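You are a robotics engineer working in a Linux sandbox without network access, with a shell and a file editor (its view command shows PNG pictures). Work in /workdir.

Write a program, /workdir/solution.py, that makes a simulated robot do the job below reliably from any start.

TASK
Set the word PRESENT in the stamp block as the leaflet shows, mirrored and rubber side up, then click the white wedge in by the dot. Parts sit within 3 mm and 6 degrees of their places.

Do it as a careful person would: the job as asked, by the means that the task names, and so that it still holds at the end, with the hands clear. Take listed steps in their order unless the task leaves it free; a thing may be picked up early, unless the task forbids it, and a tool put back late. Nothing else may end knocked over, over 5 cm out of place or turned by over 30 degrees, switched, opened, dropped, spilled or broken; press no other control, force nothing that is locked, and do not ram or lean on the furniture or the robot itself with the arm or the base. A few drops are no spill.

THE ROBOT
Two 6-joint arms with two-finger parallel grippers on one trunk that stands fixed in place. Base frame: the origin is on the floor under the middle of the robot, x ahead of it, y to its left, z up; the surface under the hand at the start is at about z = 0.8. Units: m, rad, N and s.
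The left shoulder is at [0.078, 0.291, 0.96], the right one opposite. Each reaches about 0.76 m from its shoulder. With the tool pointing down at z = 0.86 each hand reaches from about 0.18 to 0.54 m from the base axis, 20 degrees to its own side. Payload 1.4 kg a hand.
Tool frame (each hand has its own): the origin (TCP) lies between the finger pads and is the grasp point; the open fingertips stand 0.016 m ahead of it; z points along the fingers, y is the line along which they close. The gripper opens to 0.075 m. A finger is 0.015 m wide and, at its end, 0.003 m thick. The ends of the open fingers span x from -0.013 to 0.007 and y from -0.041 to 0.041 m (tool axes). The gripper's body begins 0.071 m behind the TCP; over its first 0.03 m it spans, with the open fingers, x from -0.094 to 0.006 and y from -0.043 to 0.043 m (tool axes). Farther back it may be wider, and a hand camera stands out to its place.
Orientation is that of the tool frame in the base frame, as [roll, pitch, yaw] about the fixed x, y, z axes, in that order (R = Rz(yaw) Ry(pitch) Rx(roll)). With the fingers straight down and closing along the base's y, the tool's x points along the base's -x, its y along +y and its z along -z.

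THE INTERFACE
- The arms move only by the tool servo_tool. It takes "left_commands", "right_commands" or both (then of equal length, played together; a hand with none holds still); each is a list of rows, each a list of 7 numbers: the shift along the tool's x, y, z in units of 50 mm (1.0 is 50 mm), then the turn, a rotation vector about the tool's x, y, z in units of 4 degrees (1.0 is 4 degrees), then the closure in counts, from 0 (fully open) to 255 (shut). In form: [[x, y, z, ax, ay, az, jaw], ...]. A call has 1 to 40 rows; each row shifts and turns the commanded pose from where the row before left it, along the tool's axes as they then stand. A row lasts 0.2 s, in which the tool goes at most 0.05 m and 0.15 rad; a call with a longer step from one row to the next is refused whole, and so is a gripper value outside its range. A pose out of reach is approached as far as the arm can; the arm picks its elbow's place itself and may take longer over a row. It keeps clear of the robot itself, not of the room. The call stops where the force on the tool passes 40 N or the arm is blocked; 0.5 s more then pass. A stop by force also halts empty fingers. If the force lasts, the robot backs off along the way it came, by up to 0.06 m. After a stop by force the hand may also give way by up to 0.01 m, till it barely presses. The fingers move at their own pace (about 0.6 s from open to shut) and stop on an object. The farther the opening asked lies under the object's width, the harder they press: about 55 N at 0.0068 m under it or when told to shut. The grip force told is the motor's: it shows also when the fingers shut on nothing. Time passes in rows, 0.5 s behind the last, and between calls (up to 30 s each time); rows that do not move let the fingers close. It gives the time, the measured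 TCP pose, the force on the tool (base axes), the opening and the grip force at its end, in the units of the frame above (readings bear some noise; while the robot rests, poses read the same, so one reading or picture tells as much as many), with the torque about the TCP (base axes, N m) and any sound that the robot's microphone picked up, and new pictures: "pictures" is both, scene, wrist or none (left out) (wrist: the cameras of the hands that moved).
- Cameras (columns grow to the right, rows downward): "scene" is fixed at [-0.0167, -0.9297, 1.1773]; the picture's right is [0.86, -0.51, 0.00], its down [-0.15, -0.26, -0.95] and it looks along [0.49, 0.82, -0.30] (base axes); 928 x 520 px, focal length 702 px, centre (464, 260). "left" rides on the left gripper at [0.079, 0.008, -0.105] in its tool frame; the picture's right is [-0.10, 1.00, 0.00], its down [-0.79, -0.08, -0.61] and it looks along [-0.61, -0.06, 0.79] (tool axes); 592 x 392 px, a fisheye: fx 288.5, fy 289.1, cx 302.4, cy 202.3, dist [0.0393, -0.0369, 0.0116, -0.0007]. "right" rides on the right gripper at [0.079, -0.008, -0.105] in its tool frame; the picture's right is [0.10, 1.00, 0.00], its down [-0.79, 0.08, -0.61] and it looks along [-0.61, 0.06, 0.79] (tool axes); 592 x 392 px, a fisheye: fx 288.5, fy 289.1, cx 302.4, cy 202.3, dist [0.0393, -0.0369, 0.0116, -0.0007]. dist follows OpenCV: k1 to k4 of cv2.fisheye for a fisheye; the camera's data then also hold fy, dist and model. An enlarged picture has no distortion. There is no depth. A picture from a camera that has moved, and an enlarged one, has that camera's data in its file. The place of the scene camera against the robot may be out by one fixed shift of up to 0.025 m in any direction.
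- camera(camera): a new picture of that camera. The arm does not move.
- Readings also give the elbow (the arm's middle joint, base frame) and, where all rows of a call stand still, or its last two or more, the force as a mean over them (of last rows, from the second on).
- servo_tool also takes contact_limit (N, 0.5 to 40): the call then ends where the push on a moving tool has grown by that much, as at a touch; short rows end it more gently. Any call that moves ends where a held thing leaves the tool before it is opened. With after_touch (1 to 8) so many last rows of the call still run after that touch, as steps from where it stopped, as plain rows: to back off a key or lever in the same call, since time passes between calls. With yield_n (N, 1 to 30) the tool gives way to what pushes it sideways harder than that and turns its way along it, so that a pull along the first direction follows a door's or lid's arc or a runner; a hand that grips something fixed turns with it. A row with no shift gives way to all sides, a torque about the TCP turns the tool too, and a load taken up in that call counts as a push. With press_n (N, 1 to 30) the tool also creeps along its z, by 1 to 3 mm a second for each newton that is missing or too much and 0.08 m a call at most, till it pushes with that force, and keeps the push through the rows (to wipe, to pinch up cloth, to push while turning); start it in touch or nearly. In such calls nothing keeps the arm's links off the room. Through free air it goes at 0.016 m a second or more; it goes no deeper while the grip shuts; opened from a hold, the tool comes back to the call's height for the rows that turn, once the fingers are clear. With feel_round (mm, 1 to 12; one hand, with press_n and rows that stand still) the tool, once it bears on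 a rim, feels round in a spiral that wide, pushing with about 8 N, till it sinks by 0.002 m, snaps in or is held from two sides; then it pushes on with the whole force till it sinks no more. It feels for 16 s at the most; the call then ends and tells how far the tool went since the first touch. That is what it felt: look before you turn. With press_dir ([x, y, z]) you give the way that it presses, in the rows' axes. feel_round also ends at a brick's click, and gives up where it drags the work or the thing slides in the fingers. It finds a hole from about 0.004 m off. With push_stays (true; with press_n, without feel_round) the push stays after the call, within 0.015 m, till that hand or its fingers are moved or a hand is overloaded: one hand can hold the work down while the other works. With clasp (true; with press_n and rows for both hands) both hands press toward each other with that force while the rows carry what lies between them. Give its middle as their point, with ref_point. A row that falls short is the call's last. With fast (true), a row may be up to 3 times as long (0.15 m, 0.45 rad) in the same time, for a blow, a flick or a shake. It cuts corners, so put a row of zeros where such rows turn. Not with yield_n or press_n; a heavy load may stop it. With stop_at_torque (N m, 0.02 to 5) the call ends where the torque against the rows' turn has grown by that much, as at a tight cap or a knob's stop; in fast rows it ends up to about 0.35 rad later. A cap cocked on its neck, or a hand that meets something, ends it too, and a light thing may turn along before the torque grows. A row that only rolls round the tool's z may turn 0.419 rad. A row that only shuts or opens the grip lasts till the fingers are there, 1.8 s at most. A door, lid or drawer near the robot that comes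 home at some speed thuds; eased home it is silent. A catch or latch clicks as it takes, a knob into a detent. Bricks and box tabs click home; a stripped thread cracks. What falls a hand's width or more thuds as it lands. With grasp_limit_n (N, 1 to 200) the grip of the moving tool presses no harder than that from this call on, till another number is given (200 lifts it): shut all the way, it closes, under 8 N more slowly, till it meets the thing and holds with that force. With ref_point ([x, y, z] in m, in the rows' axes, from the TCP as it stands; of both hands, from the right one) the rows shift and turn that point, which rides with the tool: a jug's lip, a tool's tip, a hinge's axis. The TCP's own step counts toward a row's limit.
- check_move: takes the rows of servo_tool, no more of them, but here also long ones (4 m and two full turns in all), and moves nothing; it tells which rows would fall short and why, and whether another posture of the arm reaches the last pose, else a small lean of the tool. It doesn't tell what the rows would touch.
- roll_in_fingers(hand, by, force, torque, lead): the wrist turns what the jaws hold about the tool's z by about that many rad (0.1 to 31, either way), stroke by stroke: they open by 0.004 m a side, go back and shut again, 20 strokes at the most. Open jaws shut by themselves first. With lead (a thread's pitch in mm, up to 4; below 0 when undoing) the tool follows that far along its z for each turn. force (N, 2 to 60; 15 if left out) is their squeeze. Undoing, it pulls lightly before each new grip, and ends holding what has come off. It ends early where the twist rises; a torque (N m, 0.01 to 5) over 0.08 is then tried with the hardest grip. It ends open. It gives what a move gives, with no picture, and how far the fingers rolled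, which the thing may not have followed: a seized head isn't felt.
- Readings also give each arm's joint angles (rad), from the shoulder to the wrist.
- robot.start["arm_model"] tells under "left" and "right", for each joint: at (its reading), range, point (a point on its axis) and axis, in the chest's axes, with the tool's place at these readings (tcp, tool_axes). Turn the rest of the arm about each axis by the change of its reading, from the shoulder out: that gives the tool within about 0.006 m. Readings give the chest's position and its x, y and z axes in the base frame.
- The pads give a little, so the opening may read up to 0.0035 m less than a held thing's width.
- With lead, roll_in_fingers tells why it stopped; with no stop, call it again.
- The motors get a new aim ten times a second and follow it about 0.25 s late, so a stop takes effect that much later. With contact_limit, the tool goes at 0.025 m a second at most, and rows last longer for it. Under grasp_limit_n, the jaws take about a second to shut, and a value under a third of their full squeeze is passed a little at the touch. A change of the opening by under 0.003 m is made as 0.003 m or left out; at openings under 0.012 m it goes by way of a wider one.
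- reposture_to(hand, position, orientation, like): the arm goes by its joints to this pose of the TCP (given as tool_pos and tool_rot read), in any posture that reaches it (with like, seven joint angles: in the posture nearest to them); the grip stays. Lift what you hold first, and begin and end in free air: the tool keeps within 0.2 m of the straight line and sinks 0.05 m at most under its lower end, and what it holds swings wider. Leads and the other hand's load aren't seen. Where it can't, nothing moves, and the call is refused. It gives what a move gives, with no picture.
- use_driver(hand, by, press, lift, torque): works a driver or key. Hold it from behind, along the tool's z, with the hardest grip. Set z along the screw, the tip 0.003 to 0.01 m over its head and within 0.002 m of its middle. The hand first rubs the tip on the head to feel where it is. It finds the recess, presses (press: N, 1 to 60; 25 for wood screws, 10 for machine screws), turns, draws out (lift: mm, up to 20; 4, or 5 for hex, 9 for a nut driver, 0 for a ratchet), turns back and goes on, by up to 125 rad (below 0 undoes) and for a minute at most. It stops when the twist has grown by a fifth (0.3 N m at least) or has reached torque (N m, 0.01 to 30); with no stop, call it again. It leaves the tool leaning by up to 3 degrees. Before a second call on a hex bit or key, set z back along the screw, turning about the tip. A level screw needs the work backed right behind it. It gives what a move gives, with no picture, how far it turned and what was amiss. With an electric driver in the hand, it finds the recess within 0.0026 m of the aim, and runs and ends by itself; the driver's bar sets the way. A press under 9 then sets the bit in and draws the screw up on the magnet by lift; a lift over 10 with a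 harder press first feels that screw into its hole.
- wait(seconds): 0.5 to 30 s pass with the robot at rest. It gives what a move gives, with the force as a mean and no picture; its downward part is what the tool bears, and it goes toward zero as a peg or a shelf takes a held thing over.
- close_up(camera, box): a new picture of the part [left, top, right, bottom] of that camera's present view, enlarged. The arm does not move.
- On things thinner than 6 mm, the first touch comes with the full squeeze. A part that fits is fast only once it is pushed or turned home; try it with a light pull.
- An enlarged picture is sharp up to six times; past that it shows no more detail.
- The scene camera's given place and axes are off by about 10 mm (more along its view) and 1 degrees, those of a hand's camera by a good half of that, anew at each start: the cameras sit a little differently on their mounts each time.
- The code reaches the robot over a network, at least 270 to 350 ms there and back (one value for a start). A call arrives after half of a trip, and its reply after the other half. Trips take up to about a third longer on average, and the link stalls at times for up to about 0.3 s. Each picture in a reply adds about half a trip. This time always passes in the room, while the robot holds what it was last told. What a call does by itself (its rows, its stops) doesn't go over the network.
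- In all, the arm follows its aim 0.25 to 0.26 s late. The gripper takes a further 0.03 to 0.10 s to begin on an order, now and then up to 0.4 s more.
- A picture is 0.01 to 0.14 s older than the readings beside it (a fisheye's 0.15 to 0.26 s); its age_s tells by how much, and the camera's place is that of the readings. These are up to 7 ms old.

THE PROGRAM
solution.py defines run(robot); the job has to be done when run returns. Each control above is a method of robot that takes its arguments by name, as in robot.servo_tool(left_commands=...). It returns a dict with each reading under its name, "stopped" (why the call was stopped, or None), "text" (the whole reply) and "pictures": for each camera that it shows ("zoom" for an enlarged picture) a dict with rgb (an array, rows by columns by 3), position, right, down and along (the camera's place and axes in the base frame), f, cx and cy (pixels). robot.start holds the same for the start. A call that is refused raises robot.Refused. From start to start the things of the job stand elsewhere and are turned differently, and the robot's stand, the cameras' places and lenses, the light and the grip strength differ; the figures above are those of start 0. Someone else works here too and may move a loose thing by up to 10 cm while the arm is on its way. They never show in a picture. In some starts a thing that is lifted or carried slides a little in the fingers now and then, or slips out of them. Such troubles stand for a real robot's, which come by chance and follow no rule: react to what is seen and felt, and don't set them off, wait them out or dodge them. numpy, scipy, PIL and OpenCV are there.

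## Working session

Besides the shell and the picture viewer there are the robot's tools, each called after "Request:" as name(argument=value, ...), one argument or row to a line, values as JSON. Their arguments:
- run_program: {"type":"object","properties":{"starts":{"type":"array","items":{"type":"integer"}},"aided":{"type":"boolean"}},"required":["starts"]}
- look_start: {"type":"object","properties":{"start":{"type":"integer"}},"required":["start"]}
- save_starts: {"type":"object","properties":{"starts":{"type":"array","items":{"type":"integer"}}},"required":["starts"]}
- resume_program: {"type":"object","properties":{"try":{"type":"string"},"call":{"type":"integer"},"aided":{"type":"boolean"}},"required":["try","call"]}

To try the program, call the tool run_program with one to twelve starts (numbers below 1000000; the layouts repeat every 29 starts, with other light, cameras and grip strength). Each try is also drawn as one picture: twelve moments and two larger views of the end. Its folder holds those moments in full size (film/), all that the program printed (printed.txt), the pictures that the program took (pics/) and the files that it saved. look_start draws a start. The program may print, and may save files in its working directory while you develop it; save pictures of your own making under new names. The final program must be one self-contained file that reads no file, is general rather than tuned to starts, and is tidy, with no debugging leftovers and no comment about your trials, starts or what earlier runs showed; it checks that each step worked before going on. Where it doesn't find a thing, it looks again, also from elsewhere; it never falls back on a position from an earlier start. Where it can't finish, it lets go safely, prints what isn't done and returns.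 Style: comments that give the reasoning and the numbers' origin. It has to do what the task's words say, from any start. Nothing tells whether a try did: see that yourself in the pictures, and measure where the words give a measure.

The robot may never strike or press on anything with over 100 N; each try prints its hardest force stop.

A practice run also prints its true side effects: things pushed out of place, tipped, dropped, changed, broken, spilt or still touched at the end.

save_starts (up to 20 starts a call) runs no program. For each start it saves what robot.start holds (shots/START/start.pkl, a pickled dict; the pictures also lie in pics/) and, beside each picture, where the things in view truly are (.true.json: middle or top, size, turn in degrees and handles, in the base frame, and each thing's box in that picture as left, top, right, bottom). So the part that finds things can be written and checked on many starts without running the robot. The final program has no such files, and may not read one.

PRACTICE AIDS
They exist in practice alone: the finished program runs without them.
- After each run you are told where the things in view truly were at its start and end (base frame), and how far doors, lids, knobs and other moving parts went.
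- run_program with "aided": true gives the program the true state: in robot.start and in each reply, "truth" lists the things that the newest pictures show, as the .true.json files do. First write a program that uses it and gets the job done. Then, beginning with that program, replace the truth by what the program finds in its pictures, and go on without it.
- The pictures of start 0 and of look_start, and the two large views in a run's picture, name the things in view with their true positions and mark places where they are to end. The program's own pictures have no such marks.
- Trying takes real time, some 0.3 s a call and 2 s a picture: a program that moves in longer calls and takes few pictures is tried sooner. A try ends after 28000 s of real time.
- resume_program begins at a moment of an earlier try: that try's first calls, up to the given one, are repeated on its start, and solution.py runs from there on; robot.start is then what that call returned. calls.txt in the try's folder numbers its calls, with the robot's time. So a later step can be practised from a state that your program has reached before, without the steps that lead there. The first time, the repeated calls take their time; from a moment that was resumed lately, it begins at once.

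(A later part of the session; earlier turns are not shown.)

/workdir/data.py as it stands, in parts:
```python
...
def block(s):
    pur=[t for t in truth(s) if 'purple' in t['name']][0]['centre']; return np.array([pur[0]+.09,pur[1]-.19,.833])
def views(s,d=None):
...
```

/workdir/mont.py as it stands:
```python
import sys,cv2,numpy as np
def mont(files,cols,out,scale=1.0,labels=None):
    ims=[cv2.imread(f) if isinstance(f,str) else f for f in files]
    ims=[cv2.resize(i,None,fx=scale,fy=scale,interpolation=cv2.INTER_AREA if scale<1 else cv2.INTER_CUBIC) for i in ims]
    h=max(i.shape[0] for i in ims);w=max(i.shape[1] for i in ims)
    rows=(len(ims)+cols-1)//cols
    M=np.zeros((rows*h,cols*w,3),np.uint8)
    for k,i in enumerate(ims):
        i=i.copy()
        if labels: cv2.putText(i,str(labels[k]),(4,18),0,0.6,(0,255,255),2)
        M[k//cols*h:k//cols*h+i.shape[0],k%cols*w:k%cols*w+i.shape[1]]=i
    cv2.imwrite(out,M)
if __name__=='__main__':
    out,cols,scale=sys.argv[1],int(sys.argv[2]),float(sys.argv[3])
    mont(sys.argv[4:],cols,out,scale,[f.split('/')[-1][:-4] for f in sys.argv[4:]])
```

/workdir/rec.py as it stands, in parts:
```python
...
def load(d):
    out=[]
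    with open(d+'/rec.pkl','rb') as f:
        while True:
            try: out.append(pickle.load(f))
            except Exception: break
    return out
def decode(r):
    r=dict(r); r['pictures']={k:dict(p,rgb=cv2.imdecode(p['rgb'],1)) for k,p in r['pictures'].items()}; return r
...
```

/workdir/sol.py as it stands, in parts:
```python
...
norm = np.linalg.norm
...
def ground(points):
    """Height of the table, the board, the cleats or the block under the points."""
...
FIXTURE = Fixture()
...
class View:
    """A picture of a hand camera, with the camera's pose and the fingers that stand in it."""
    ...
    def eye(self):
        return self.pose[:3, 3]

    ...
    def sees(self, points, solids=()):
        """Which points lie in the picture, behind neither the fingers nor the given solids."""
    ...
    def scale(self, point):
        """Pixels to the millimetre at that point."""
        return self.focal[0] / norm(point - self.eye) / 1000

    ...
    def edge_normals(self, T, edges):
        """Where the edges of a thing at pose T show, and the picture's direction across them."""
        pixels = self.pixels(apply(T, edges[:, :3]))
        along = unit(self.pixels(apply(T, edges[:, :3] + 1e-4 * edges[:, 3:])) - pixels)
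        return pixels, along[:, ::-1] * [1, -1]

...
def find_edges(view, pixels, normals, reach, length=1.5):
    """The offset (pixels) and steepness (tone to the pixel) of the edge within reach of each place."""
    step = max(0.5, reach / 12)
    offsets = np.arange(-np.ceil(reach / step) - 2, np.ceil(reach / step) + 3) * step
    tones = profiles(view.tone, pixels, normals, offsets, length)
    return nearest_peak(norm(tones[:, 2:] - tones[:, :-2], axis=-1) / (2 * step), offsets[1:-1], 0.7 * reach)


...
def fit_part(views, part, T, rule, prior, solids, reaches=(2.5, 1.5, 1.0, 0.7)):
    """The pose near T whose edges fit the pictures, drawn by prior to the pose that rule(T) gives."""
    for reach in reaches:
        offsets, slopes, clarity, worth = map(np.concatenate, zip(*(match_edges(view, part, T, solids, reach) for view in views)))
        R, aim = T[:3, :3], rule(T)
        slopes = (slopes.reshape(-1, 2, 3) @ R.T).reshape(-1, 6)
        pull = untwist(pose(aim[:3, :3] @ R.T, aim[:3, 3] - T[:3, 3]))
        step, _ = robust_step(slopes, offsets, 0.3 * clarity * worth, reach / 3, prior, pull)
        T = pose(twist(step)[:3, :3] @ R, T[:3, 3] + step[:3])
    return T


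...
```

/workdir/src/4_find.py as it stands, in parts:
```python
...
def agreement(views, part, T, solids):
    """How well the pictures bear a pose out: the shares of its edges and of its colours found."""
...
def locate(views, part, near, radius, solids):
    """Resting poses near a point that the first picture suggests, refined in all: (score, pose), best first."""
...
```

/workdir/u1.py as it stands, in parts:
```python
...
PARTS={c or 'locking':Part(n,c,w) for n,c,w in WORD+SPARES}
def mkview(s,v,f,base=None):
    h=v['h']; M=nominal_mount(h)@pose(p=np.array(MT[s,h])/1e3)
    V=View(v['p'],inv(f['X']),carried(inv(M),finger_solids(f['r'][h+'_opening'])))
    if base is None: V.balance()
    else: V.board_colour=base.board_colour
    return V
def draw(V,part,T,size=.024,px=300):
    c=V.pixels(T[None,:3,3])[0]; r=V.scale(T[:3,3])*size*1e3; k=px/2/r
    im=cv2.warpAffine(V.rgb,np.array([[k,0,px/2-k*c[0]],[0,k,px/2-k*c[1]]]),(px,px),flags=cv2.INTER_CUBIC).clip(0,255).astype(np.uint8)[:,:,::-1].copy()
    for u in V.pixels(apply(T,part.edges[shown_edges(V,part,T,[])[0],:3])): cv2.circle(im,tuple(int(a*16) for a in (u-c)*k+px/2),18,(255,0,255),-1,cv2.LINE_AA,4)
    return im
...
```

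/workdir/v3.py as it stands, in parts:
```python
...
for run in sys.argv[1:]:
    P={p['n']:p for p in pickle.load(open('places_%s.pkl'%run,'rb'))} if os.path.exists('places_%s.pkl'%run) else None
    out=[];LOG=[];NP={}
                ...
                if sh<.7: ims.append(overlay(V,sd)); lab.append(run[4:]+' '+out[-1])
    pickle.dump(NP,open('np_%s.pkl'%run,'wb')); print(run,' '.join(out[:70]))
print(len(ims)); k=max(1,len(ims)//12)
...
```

```bash
cd /workdir && cat > v4.py <<'E'
import sys,pickle,rec
from sol import *
from mont import mont
run=sys.argv[1]; P={p['n']:p for p in pickle.load(open('places_%s.pkl'%run,'rb'))}; NP=pickle.load(open('np_%s.pkl'%run,'rb')); L=rec.load('runs/'+run)
ims=[]
for n in map(int,sys.argv[2:]):
    p=P[n]; V=View(list(rec.decode(L[n][2])['pictures'].values())[0],NP[n],p['fingers'])
    ok=V.sees(FIXTURE.edges[:,:3],p['solids']); e=FIXTURE.edges[ok]; px,nm=V.edge_normals(np.eye(4),e); off,st=find_edges(V,px,nm,3)
    k=2.6; im=cv2.resize(V.rgb.astype(np.uint8)[:,:,::-1],None,fx=k,fy=k,interpolation=cv2.INTER_CUBIC)
    for u,o,s in zip(px,off,st):
        cv2.circle(im,tuple(int((a+.5)*k*16-8) for a in u),18,(0,255,0) if abs(o)<1 and s>.19 else (0,0,255) if s>.19 else (255,0,0),-1,cv2.LINE_AA,4)
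    ims.append(im[:640,350:1200]); print(n,V.grain)
mont(ims,2,'m1.png',1,sys.argv[2:])
E
python3 v4.py 009_start4 42 72 165 207
```

```text
42 0.073203884
72 0.07136779
165 0.070527576
207 0.0707654
```

View /workdir/m1.png

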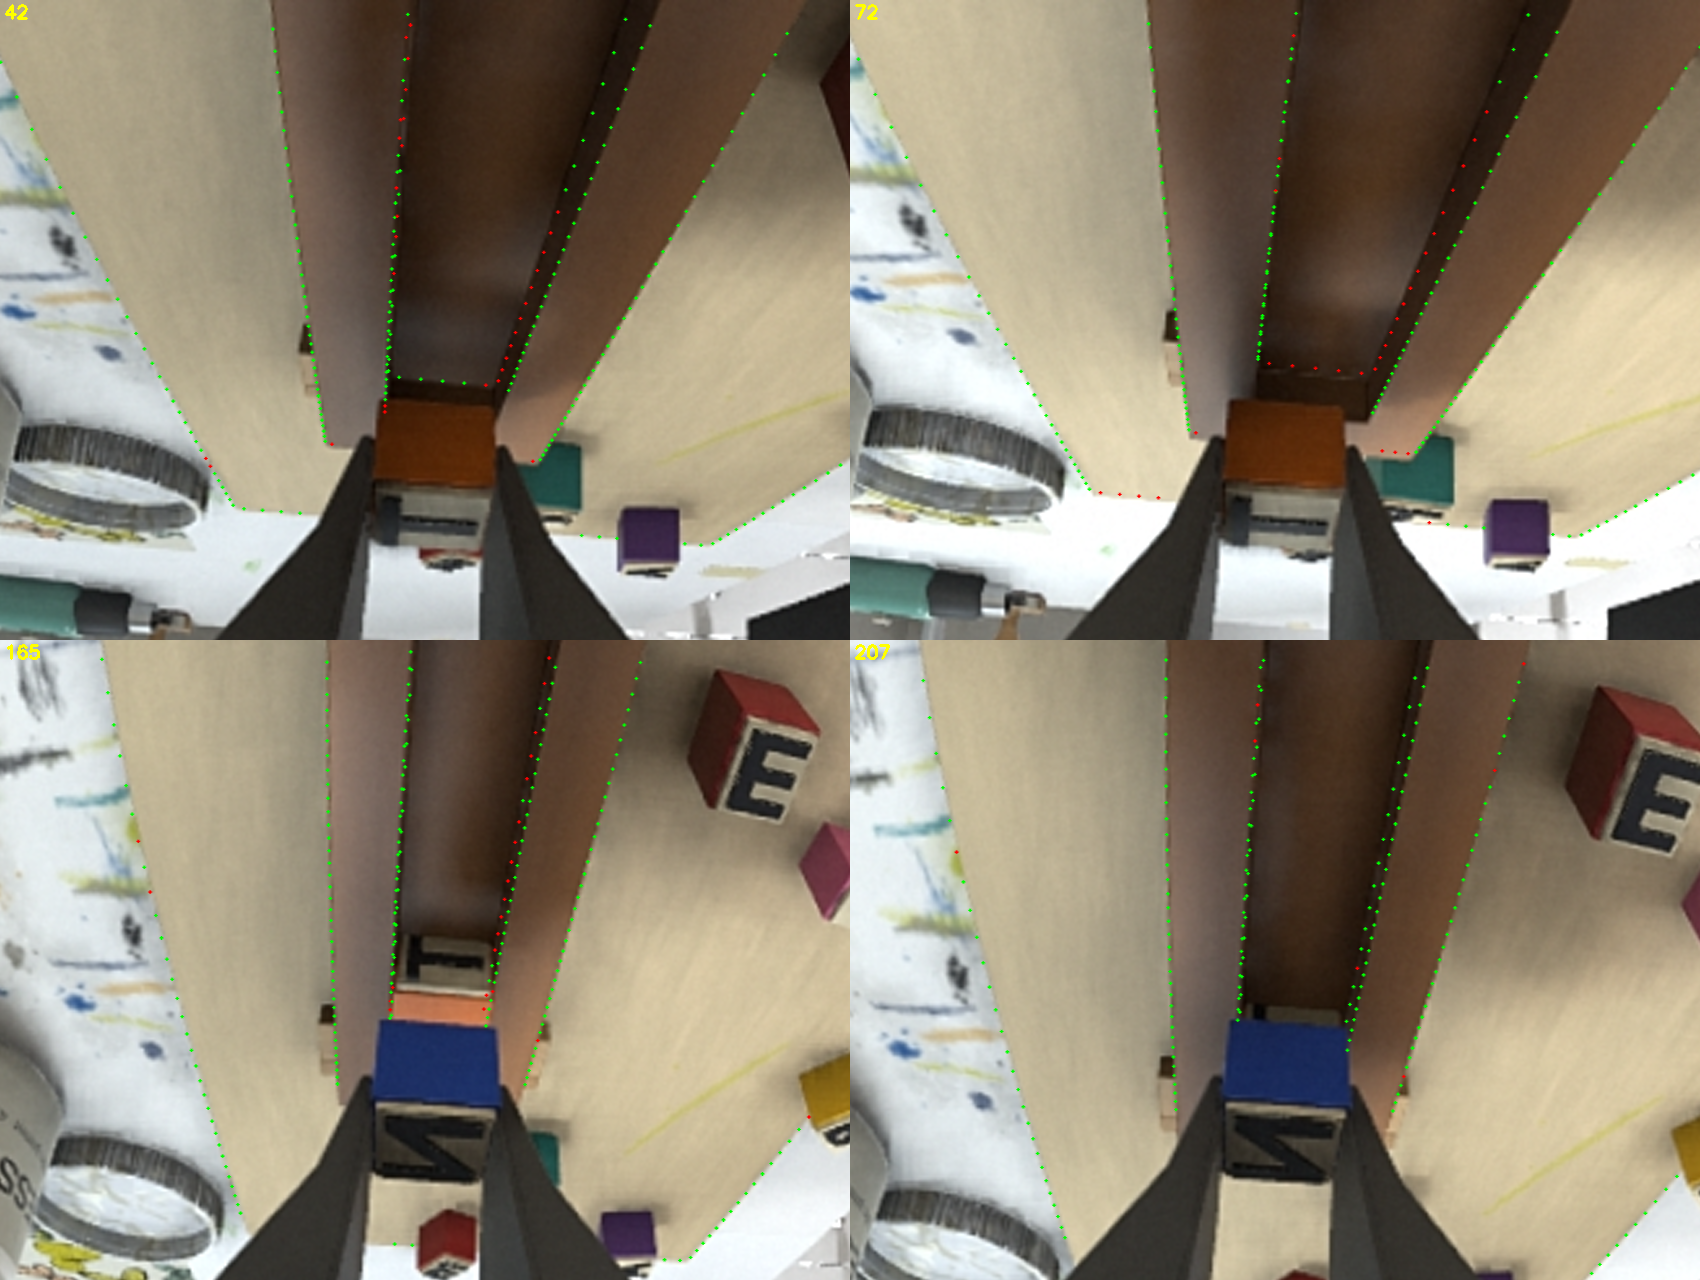

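```bash
cd /workdir && cat > u9.py <<'E'
from u1 import *
rng=np.random.default_rng(0); W=PARTS['locking']; neg=[];ims=[];lab=[]
for s in data.STARTS:
    VV={v['i']:v for v in data.views(s)}
    for i,v in VV.items():
        t=v['part']
        if not t: continue
        f=F[s,i-2]; V0=mkview(s,VV[i-2],f); V=mkview(s,v,f,V0); c=np.array(t['centre'])-data.block(s)
        if t['name'].startswith('lock'):
            for VV_,tag in ((V,'zoom'),(V0,'wide')):
                t0=time.time(); R=locate([VV_],W,c+np.r_[rng.uniform(-.012,.012,2),0],24,FIXTURE.solids); T=R[0][1]
                print(s,i,tag,'%.1f px/mm'%VV_.scale(c),'%.1f'%(norm(T[:3,3]-c)*1e3),agreement([VV_],W,T,FIXTURE.solids),'%.1fs'%(time.time()-t0))
        for k in range(2):
            a=rng.uniform(0,6.28); p=c+.035*np.array([np.cos(a),np.sin(a),0]); p[2]=ground(p)+.008
            if not V.sees(p[None])[0]: continue
            T=locate([V],W,p,12,FIXTURE.solids)[0][1]; a=agreement([V],W,T,FIXTURE.solids); neg.append(a)
            if a[0]>.3: ims.append(draw(V,W,T)); lab.append('%.2f %.2f'%tuple(a))
neg=np.array(neg); print(len(neg),np.sort(neg[:,0])[-12:],np.sort(neg.mean(1))[-12:])
if ims: mont(ims[:12],6,'m1.png',1,lab)
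E
time python3 u9.py
```

```text
0 79 zoom 5.4 px/mm 0.8 [0.783 0.867] 0.6s
0 79 wide 1.2 px/mm 0.3 [0.565 0.728] 0.5s
0 83 zoom 6.0 px/mm 0.7 [0.798 0.761] 0.5s
0 83 wide 1.3 px/mm 0.7 [0.636 0.73 ] 0.6s
1 83 zoom 5.6 px/mm 2.1 [0.532 0.867] 0.6s
1 83 wide 1.3 px/mm 1.7 [0.528 0.742] 0.5s
1 87 zoom 5.6 px/mm 2.0 [0.657 0.853] 0.5s
1 87 wide 1.2 px/mm 1.6 [0.47  0.702] 0.5s
2 79 zoom 5.9 px/mm 1.6 [0.707 0.857] 0.6s
2 79 wide 1.4 px/mm 0.5 [0.628 0.734] 0.5s
2 83 zoom 5.7 px/mm 1.8 [0.548 0.838] 0.5s
2 83 wide 1.2 px/mm 11.4 [0.366 0.712] 0.6s
7 65 zoom 3.0 px/mm 1.7 [0.72 0.84] 0.6s
7 65 wide 0.8 px/mm 1.8 [0.422 0.592] 0.5s
11 87 zoom 4.6 px/mm 1.3 [0.752 0.837] 0.8s
11 87 wide 1.2 px/mm 0.8 [0.494 0.667] 0.3s
17 91 zoom 5.4 px/mm 2.2 [0.769 0.833] 0.7s
17 91 wide 1.5 px/mm 2.7 [0.507 0.716] 0.5s
17 95 zoom 5.8 px/mm 0.4 [0.784 0.848] 0.5s
17 95 wide 1.3 px/mm 3.8 [0.612 0.709] 0.6s
117 [0.374 0.375 0.378 0.437 0.453 0.475 0.508 0.518 0.54  0.547 0.596 0.653] [0.597 0.6   0.603 0.603 0.606 0.622 0.632 0.64  0.642 0.657 0.674 0.678]
real	0m42.138s
user	0m41.173s
sys	0m1.101s
```

```bash
cd /workdir && cat u5.py; time python3 u5.py 2>&1 | cut -c1-220
```

```text
import pickle,time,sys,data,glob
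from sol import *
import sol
from devlog import *
class R: pass
def poses_of(part,t,B):
    c=np.array(t['centre'])-B; out=[]
    tilt=rad(t['tilt']); h=t['foot_top_z'][1]-t['foot_top_z'][0]
    for ax,sg in product((0,1),(1,-1)):
        T=pose(rot(2,rad(t['yaw']))@rot(ax,sg*tilt),c); z=apply(T,part.skin)[:,2]
        out.append((abs(np.ptp(z)-h)+abs(part.settled(T)[2,3]-c[2]),T))
    return part.settled(min(out,key=lambda p:p[0])[1])
def setup(s):
    st=pickle.load(open(f'shots/{s}/start.pkl','rb')); r=R(); r.start=st; J=Job(r); B=data.block(s); TR=data.truth(s)
    for h in J.hands: h.base=pose(p=-B); h.joints=h.home
    L=[t for t in TR if 'leaflet' in t['name']]
    J.leaflet=pose(rot(2,rad(L[0]['yaw']+90)),np.r_[(np.array(L[0]['centre'])-B)[:2],TABLE_Z]) if L else pose(rot(2,rad(2 if s==2 else -1)),(-.003,-.487 if s==2 else -.48,TABLE_Z))
    TR.sort(key=lambda t:t['centre'][1])
    for p in J.parts:
        tt=[t for t in TR if t['name'].startswith(p.colour+' letter' if p.colour else 'locking')]
        if tt: p.pose=poses_of(p,tt[0],B); TR.remove(tt[0])
    return J,B
if __name__=='__main__':
  for s in (list(map(int,sys.argv[1:])) or range(29)):
    J,B=setup(s); out=[]; t0=time.time()
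    for p in J.word:
        if p.pose is None: out.append(p.name+'?'); continue
        y=J.place_of(p); seq=''
        for k in range(5):
            P=Plan(J.hands,p,y-(.005 if p.colour else .0006),[J.room(p,h) for h in J.hands],[])
            if k==0: c0=P.cost
            if not np.isfinite(P.cost): seq+='!'; break
            h=P.hand; T=P.tool(); g=h.clearances(h.solve(T),J.room(p,h),P.width+SPARE_OPENING).min()
            held=inv(T)@p.pose; c,direct,D=P.destination(held,J.room(p,h))
            seq+='%s%+d>%+d'%(h.side[0]+'D'*(not P.square)+('[%.0f]'%(g*1e3) if g<.002 else ''),tilt_of(T[:3,:3]),tilt_of((D@inv(held))[:3,:3]))
            if direct: break
            p.pose=p.settled(flattened(D))
        p.pose=pose(rot(2,-np.pi/2),(0,y,SLOT_Z+p.half[2]))
        out+=['%s %.1f %s'%(p.name[0],c0,seq)]*int(c0>2.9 or '[' in seq or not p.colour)
    print(s,B[:2],' | '.join(out),'%.0fs'%(time.time()-t0),flush=True)
0 [0.505 0.04 ] S 4.8 r-15>-15l+54>-35l+20>+20 | w 2.2 r+50>-40 7s
1 [ 0.505 -0.06 ] w 5.0 r+49>-35r+50>-39 4s
2 [ 0.505 -0.06 ] N 4.8 r-15>-15r-34>+55r+19>+19 | w 6.7 r+49>-40r+50>-40 8s
3 [0.505 0.09 ] E 3.7 l-24>+55l+10>+10 | S 4.9 r[1]+45>+45l+55>-35 | w 5.7 l[1]+35>+35r-35>+55 8s
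4 [ 0.455 -0.06 ] w 2.0 r[-0]+50>-40 3s
5 [ 0.455 -0.11 ] w 5.1 r+24>+24r+50>-40 4s
6 [ 0.555 -0.06 ] w 4.5 r+20>+20r+50>-40 4s
7 [ 0.555 -0.11 ] N 2.7 r[2]-20>-20r+55>-34 | S 3.3 r+49>-40r+34>+34 | w 4.5 r+30>-5r+50>-40 9s
8 [ 0.455 -0.01 ] S 4.8 r+15>+15l-35>+55 | w 5.8 l+50>-39r+50>-40 8s
9 [0.505 0.04 ] w 4.8 r+20>+20r+50>-40 5s
10 [ 0.505 -0.01 ] S 4.9 r-20>-20l+55>-35r+25>+25 | w 1.9 r+50>-40 6s
11 [ 0.505 -0.01 ] w 4.6 r+30>+30r+50>-40 6s
12 [0.455 0.09 ] R 3.4 l-24>+55l+14>+14 | w 5.1 l+25>+25r-35>+55 7s
13 [ 0.455 -0.06 ] w 4.6 r+15>+15r+55>-35r+15>+15 5s
14 [0.455 0.09 ] w 4.0 l+50>-40l+15>+15 4s
15 [0.455 0.09 ] N 3.3 r+40>-40l+14>+14 | w 1.2 r+14>+14 5s
16 [ 0.505 -0.11 ] w 1.9 r+50>-40 4s
17 [ 0.505 -0.06 ] w 5.6 r+15>+50r-34>+54 5s
18 [0.505 0.04 ] N 5.1 rD+19>+19l+14>+14 | w 5.0 r+30>+30r+50>-40r+25>+25 7s
19 [ 0.455 -0.01 ] N 3.7 r+15>+15r-35>+55 | w 1.9 r+50>-40 8s
20 [ 0.455 -0.01 ] N 4.5 r+15>+15r-34>+54r+15>+15 | S 5.3 r+45>+45l-34>+55 | w 4.5 r+20>+20r+50>-40 11s
21 [ 0.455 -0.01 ] w 4.2 r+45>-40r+14>+14 5s
22 [0.505 0.09 ] N 5.2 rD+29>+29l+14>+14 | E 3.8 l-29>+55l+15>+14 | w 5.1 r+20>+20r-34>+55 6s
23 [ 0.555 -0.06 ] w 1.9 r+50>-40 4s
24 [ 0.505 -0.01 ] S 3.1 r+49>-40r+24>+24 | w 4.5 r+20>+20r+50>-40 6s
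25 [ 0.505 -0.06 ] N 1.6 r[-0]-35>+55 | w 1.9 r+50>-40 5s
26 [0.505 0.04 ] w 6.6 r+49>-35r+50>-39 5s
27 [ 0.505 -0.11 ] w 5.7 r+20>+20r+50>-39 5s
28 [0.505 0.09 ] w 5.1 r+20>+20r-34>+55 5s
real	2m50.468s
user	5m30.282s
sys	0m5.302s
```

View /workdir/m1.png

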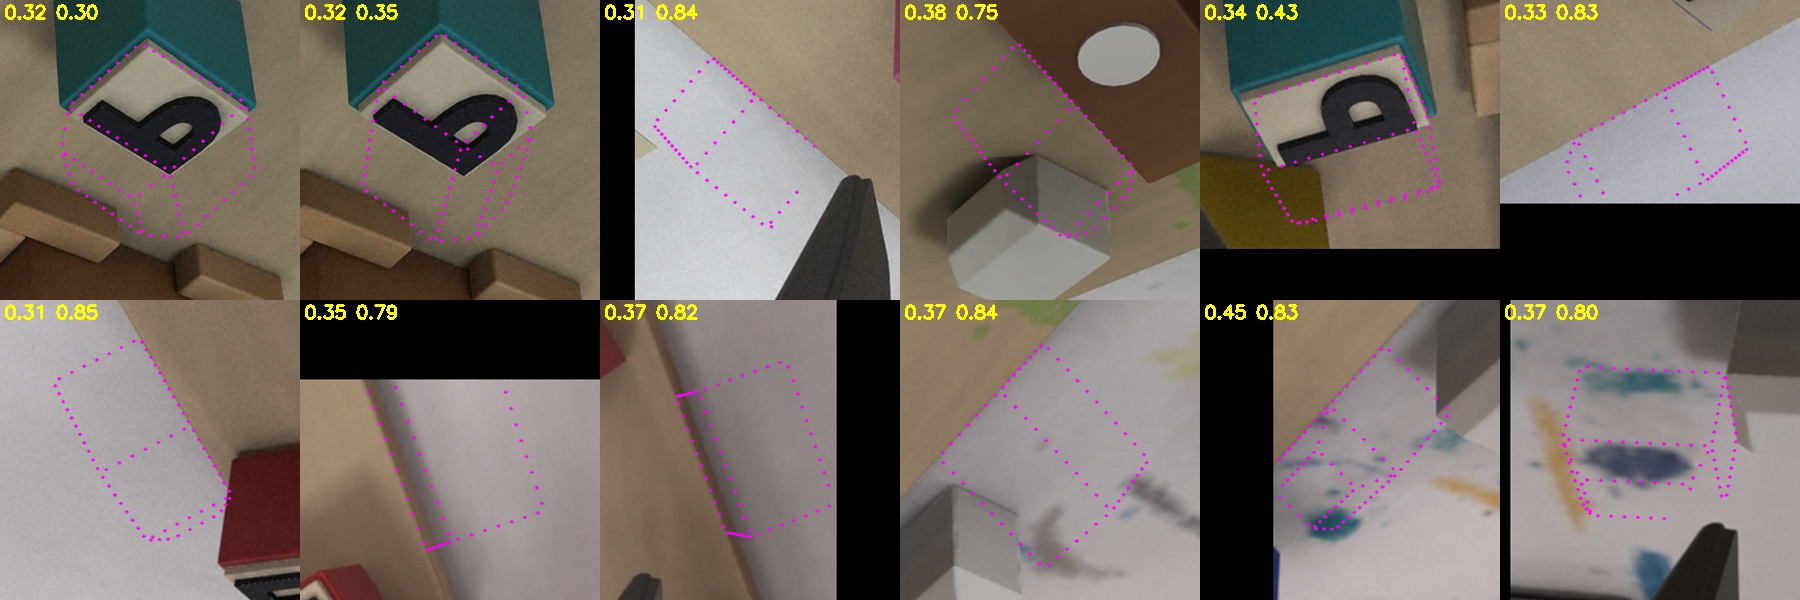

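```bash
cd /workdir && python3 - <<'E'
import pickle,collections
for run in ('009_start4','009_start9'):
    keys=collections.Counter(); n=0
    with open('runs/'+run+'/rec.pkl','rb') as f:
        while True:
            try: k,kw,r=pickle.load(f)
            except Exception: break
            keys.update(r.keys())
            if r.get('stopped') or 'sound' in r.get('text','').lower() or 'heard' in r.get('text','').lower(): print(n,k,r['stopped'],r['text'][-300:])
            if n==144 and run[-1]=='4': print(r['text'][:900]); print(r['truth'][:2])
            if n in(143,) and run[-1]=='4': print(r['text'][:900])
            n+=1
    print(dict(keys))
E
```

```text
t: 162.1
left_tool_pos: [0.4546, 0.0022, 0.8618]
left_tool_rot: [3.117, 0.412, 1.582]
left_force: [2.3, -4.8, -0.2]
left_torque: [0.07, 0.07, 0.06]
left_opening: 0.0211
left_grip_force: 40.7
left_joint angles: [0.607, 0.789, 0.0, 1.194, 0.892, 1.255, -0.904]
left_elbow: [0.2299, 0.1821, 1.1459]
right_tool_pos: [0.2399, -0.3291, 1.0326]
right_tool_rot: [3.141, 0.159, 3.14]
right_force: [1.7, 0.4, -0.1]
right_torque: [0.01, -0.05, 0.02]
right_opening: 0.0746
right_grip_force: 0.1
right_joint angles: [-0.148, -0.293, 0.0, 1.848, 1.431, 1.548, -0.145]
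right_elbow: [0.0042, -0.292, 1.2129]
left joints allow a turn about the tool's z of: [1.047, -2.967]
chest position: [0.0001, 0.0, 0.9599]
chest axes: [[1.0, 0.0, 0.0], [0.0, 1.0, 0.0], [0.0, 0.0, 1.0]]
taken
[{'name': 'orange letter stamp', 'centre': [0.456, 0.001, 0.842], 'size': [0.018, 0.022, 0.024], 'yaw': -90.0, 'tilt': 6, 'foot_top_z': [0.829, 0.855]}, {'name': 'blue letter stamp', 'centre': [0.527, -0.22, 0.821], 'size': [0.021, 0.022, 0.024], 'yaw': -39.0, 'tilt': 0, 'foot_top_z': [0.809, 0.833]}]
{'stopped': 599, 'text': 599, 't': 329, 'left_tool_pos': 329, 'left_tool_rot': 329, 'left_force': 329, 'left_torque': 329, 'left_opening': 329, 'left_grip_force': 329, 'left_joint angles': 329, 'left_elbow': 329, 'right_tool_pos': 329, 'right_tool_rot': 329, 'right_force': 329, 'right_torque': 329, 'right_opening': 329, 'right_grip_force': 329, 'right_joint angles': 329, 'right_elbow': 329, 'chest position': 329, 'chest axes': 329, 'truth': 599, 'pictures': 599, 'arm_model': 1, "left joints allow a turn about the tool's z of": 91, "right joints allow a turn about the tool's z of": 235, 'taken': 138, '4.11 times; it has an f, cx and cy of its own': 1, '5.35 times; it has an f, cx and cy of its own': 2, '4.75 times; it has an f, cx and cy of its own': 2, 'left_mean force': 32, 'right_mean force': 32, '4.67 times; it has an f, cx and cy of its own': 4, '4.84 times; it has an f, cx and cy of its own': 1, '4.48 times; it has an f, cx and cy of its own': 1, '4.57 times; it has an f, cx and cy of its own': 3, '4.49 times; it has an f, cx and cy of its own': 2, '4.76 times; it has an f, cx and cy of its own': 1, '4.53 times; it has an f, cx and cy of its own': 1, '4.36 times; it has an f, cx and cy of its own': 1, '4.52 times; it has an f, cx and cy of its own': 1, '4.20 times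; it has an f, cx and cy of its own': 1, '4.34 times; it has an f, cx and cy of its own': 1, '4.50 times; it has an f, cx and cy of its own': 3, '4.51 times; it has an f, cx and cy of its own': 1, '4.40 times; it has an f, cx and cy of its own': 1, '4.82 times; it has an f, cx and cy of its own': 6, '4.73 times; it has an f, cx and cy of its own': 11, '4.00 times; it has an f, cx and cy of its own': 1, '5.69 times; it has an f, cx and cy of its own': 2, '5.00 times; it has an f, cx and cy of its own': 2, '5.10 times; it has an f, cx and cy of its own': 11, '5.21 times; it has an f, cx and cy of its own': 2, '5.32 times; it has an f, cx and cy of its own': 3, '3.96 times; it has an f, cx and cy of its own': 1, '5.33 times; it has an f, cx and cy of its own': 2, '4.66 times; it has an f, cx and cy of its own': 6, '4.91 times; it has an f, cx and cy of its own': 4, '4.74 times; it has an f, cx and cy of its own': 11, '4.56 times; it has an f, cx and cy of its own': 1, '4.65 times; it has an f, cx and cy of its own': 4, '3.94 times; it has an f, cx and cy of its own': 2, '5.01 times; it has an f, cx and cy of its own': 1, '3.92 times; it has an f, cx and cy of its own': 1, '5.66 times; it has an f, cx and cy of its own': 1, '5.08 times; it has an f, cx and cy of its own': 10, '4.99 times; it has an f, cx and cy of its own': 1, '4.01 times; it has an f, cx and cy of its own': 1, '4.15 times; it has an f, cx and cy of its own': 1, '3.85 times; it has an f, cx and cy of its own': 1, '5.40 times; it has an f, cx and cy of its own': 1, '4.42 times; it has an f, cx and cy of its own': 1, '4.59 times; it has an f, cx and cy of its own': 4, '4.09 times; it has an f, cx and cy of its own': 1, '5.45 times; it has an f, cx and cy of its own': 1, '5.09 times; it has an f, cx and cy of its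 own': 1, '4.02 times; it has an f, cx and cy of its own': 1, '5.41 times; it has an f, cx and cy of its own': 1, '4.64 times; it has an f, cx and cy of its own': 3, '5.44 times; it has an f, cx and cy of its own': 1, '4.08 times; it has an f, cx and cy of its own': 1, '4.92 times; it has an f, cx and cy of its own': 2, '3.99 times; it has an f, cx and cy of its own': 1}
{'stopped': 1235, 'text': 1235, 't': 717, 'left_tool_pos': 717, 'left_tool_rot': 717, 'left_force': 717, 'left_torque': 717, 'left_opening': 717, 'left_grip_force': 717, 'left_joint angles': 717, 'left_elbow': 717, 'right_tool_pos': 717, 'right_tool_rot': 717, 'right_force': 717, 'right_torque': 717, 'right_opening': 717, 'right_grip_force': 717, 'right_joint angles': 717, 'right_elbow': 717, 'chest position': 717, 'chest axes': 717, 'truth': 1235, 'pictures': 1235, 'arm_model': 1, "left joints allow a turn about the tool's z of": 448, "right joints allow a turn about the tool's z of": 266, 'taken': 263, '4.03 times; it has an f, cx and cy of its own': 3, '5.90 times; it has an f, cx and cy of its own': 1, '5.22 times; it has an f, cx and cy of its own': 4, 'left_mean force': 38, 'right_mean force': 38, '5.04 times; it has an f, cx and cy of its own': 2, '3.93 times; it has an f, cx and cy of its own': 1, '5.26 times; it has an f, cx and cy of its own': 1, '4.61 times; it has an f, cx and cy of its own': 4, '4.35 times; it has an f, cx and cy of its own': 1, '3.94 times; it has an f, cx and cy of its own': 2, '4.45 times; it has an f, cx and cy of its own': 1, '3.97 times; it has an f, cx and cy of its own': 1, '4.00 times; it has an f, cx and cy of its own': 2, '5.39 times; it has an f, cx and cy of its own': 1, '4.04 times; it has an f, cx and cy of its own': 2, '4.01 times; it has an f, cx and cy of its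 own': 2, '4.64 times; it has an f, cx and cy of its own': 1, '5.41 times; it has an f, cx and cy of its own': 2, '5.51 times; it has an f, cx and cy of its own': 4, '5.98 times; it has an f, cx and cy of its own': 2, '5.33 times; it has an f, cx and cy of its own': 9, '5.24 times; it has an f, cx and cy of its own': 3, '4.09 times; it has an f, cx and cy of its own': 2, '5.40 times; it has an f, cx and cy of its own': 2, '4.33 times; it has an f, cx and cy of its own': 1, '5.84 times; it has an f, cx and cy of its own': 1, '4.96 times; it has an f, cx and cy of its own': 2, '4.95 times; it has an f, cx and cy of its own': 2, '4.87 times; it has an f, cx and cy of its own': 10, '3.99 times; it has an f, cx and cy of its own': 3, '5.30 times; it has an f, cx and cy of its own': 2, '5.19 times; it has an f, cx and cy of its own': 7, '5.10 times; it has an f, cx and cy of its own': 2, '5.11 times; it has an f, cx and cy of its own': 4, '3.92 times; it has an f, cx and cy of its own': 2, '3.83 times; it has an f, cx and cy of its own': 1, '4.91 times; it has an f, cx and cy of its own': 1, '4.27 times; it has an f, cx and cy of its own': 1, '5.52 times; it has an f, cx and cy of its own': 2, '4.82 times; it has an f, cx and cy of its own': 1, '4.85 times; it has an f, cx and cy of its own': 24, '4.86 times; it has an f, cx and cy of its own': 18, '5.38 times; it has an f, cx and cy of its own': 1, '4.93 times; it has an f, cx and cy of its own': 8, '4.94 times; it has an f, cx and cy of its own': 5, '4.77 times; it has an f, cx and cy of its own': 2, '4.76 times; it has an f, cx and cy of its own': 4, '4.83 times; it has an f, cx and cy of its own': 1, '4.84 times; it has an f, cx and cy of its own': 10, '4.51 times; it has an f, cx and cy of its own': 1, '3.95 times; it has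 an f, cx and cy of its own': 1, '4.05 times; it has an f, cx and cy of its own': 1, '5.46 times; it has an f, cx and cy of its own': 1, '5.20 times; it has an f, cx and cy of its own': 3, '5.18 times; it has an f, cx and cy of its own': 1, '4.16 times; it has an f, cx and cy of its own': 1, '4.57 times; it has an f, cx and cy of its own': 1, '6.00 times; it has an f, cx and cy of its own': 1, '5.34 times; it has an f, cx and cy of its own': 23, '5.23 times; it has an f, cx and cy of its own': 2, '5.44 times; it has an f, cx and cy of its own': 1, 'left hand out of reach, approached as far as the arm can': 2, '3.84 times; it has an f, cx and cy of its own': 1, '4.74 times; it has an f, cx and cy of its own': 1, '4.78 times; it has an f, cx and cy of its own': 1, '4.70 times; it has an f, cx and cy of its own': 1, '4.15 times; it has an f, cx and cy of its own': 2, '5.59 times; it has an f, cx and cy of its own': 1, '5.09 times; it has an f, cx and cy of its own': 1, '4.89 times; it has an f, cx and cy of its own': 1, '4.79 times; it has an f, cx and cy of its own': 1, '4.75 times; it has an f, cx and cy of its own': 22, '3.87 times; it has an f, cx and cy of its own': 1, '5.58 times; it has an f, cx and cy of its own': 1, '4.42 times; it has an f, cx and cy of its own': 1, '5.43 times; it has an f, cx and cy of its own': 1, '5.47 times; it has an f, cx and cy of its own': 1, '5.21 times; it has an f, cx and cy of its own': 1, '5.02 times; it has an f, cx and cy of its own': 1, '5.32 times; it has an f, cx and cy of its own': 7, '5.53 times; it has an f, cx and cy of its own': 3, '5.66 times; it has an f, cx and cy of its own': 1}
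```

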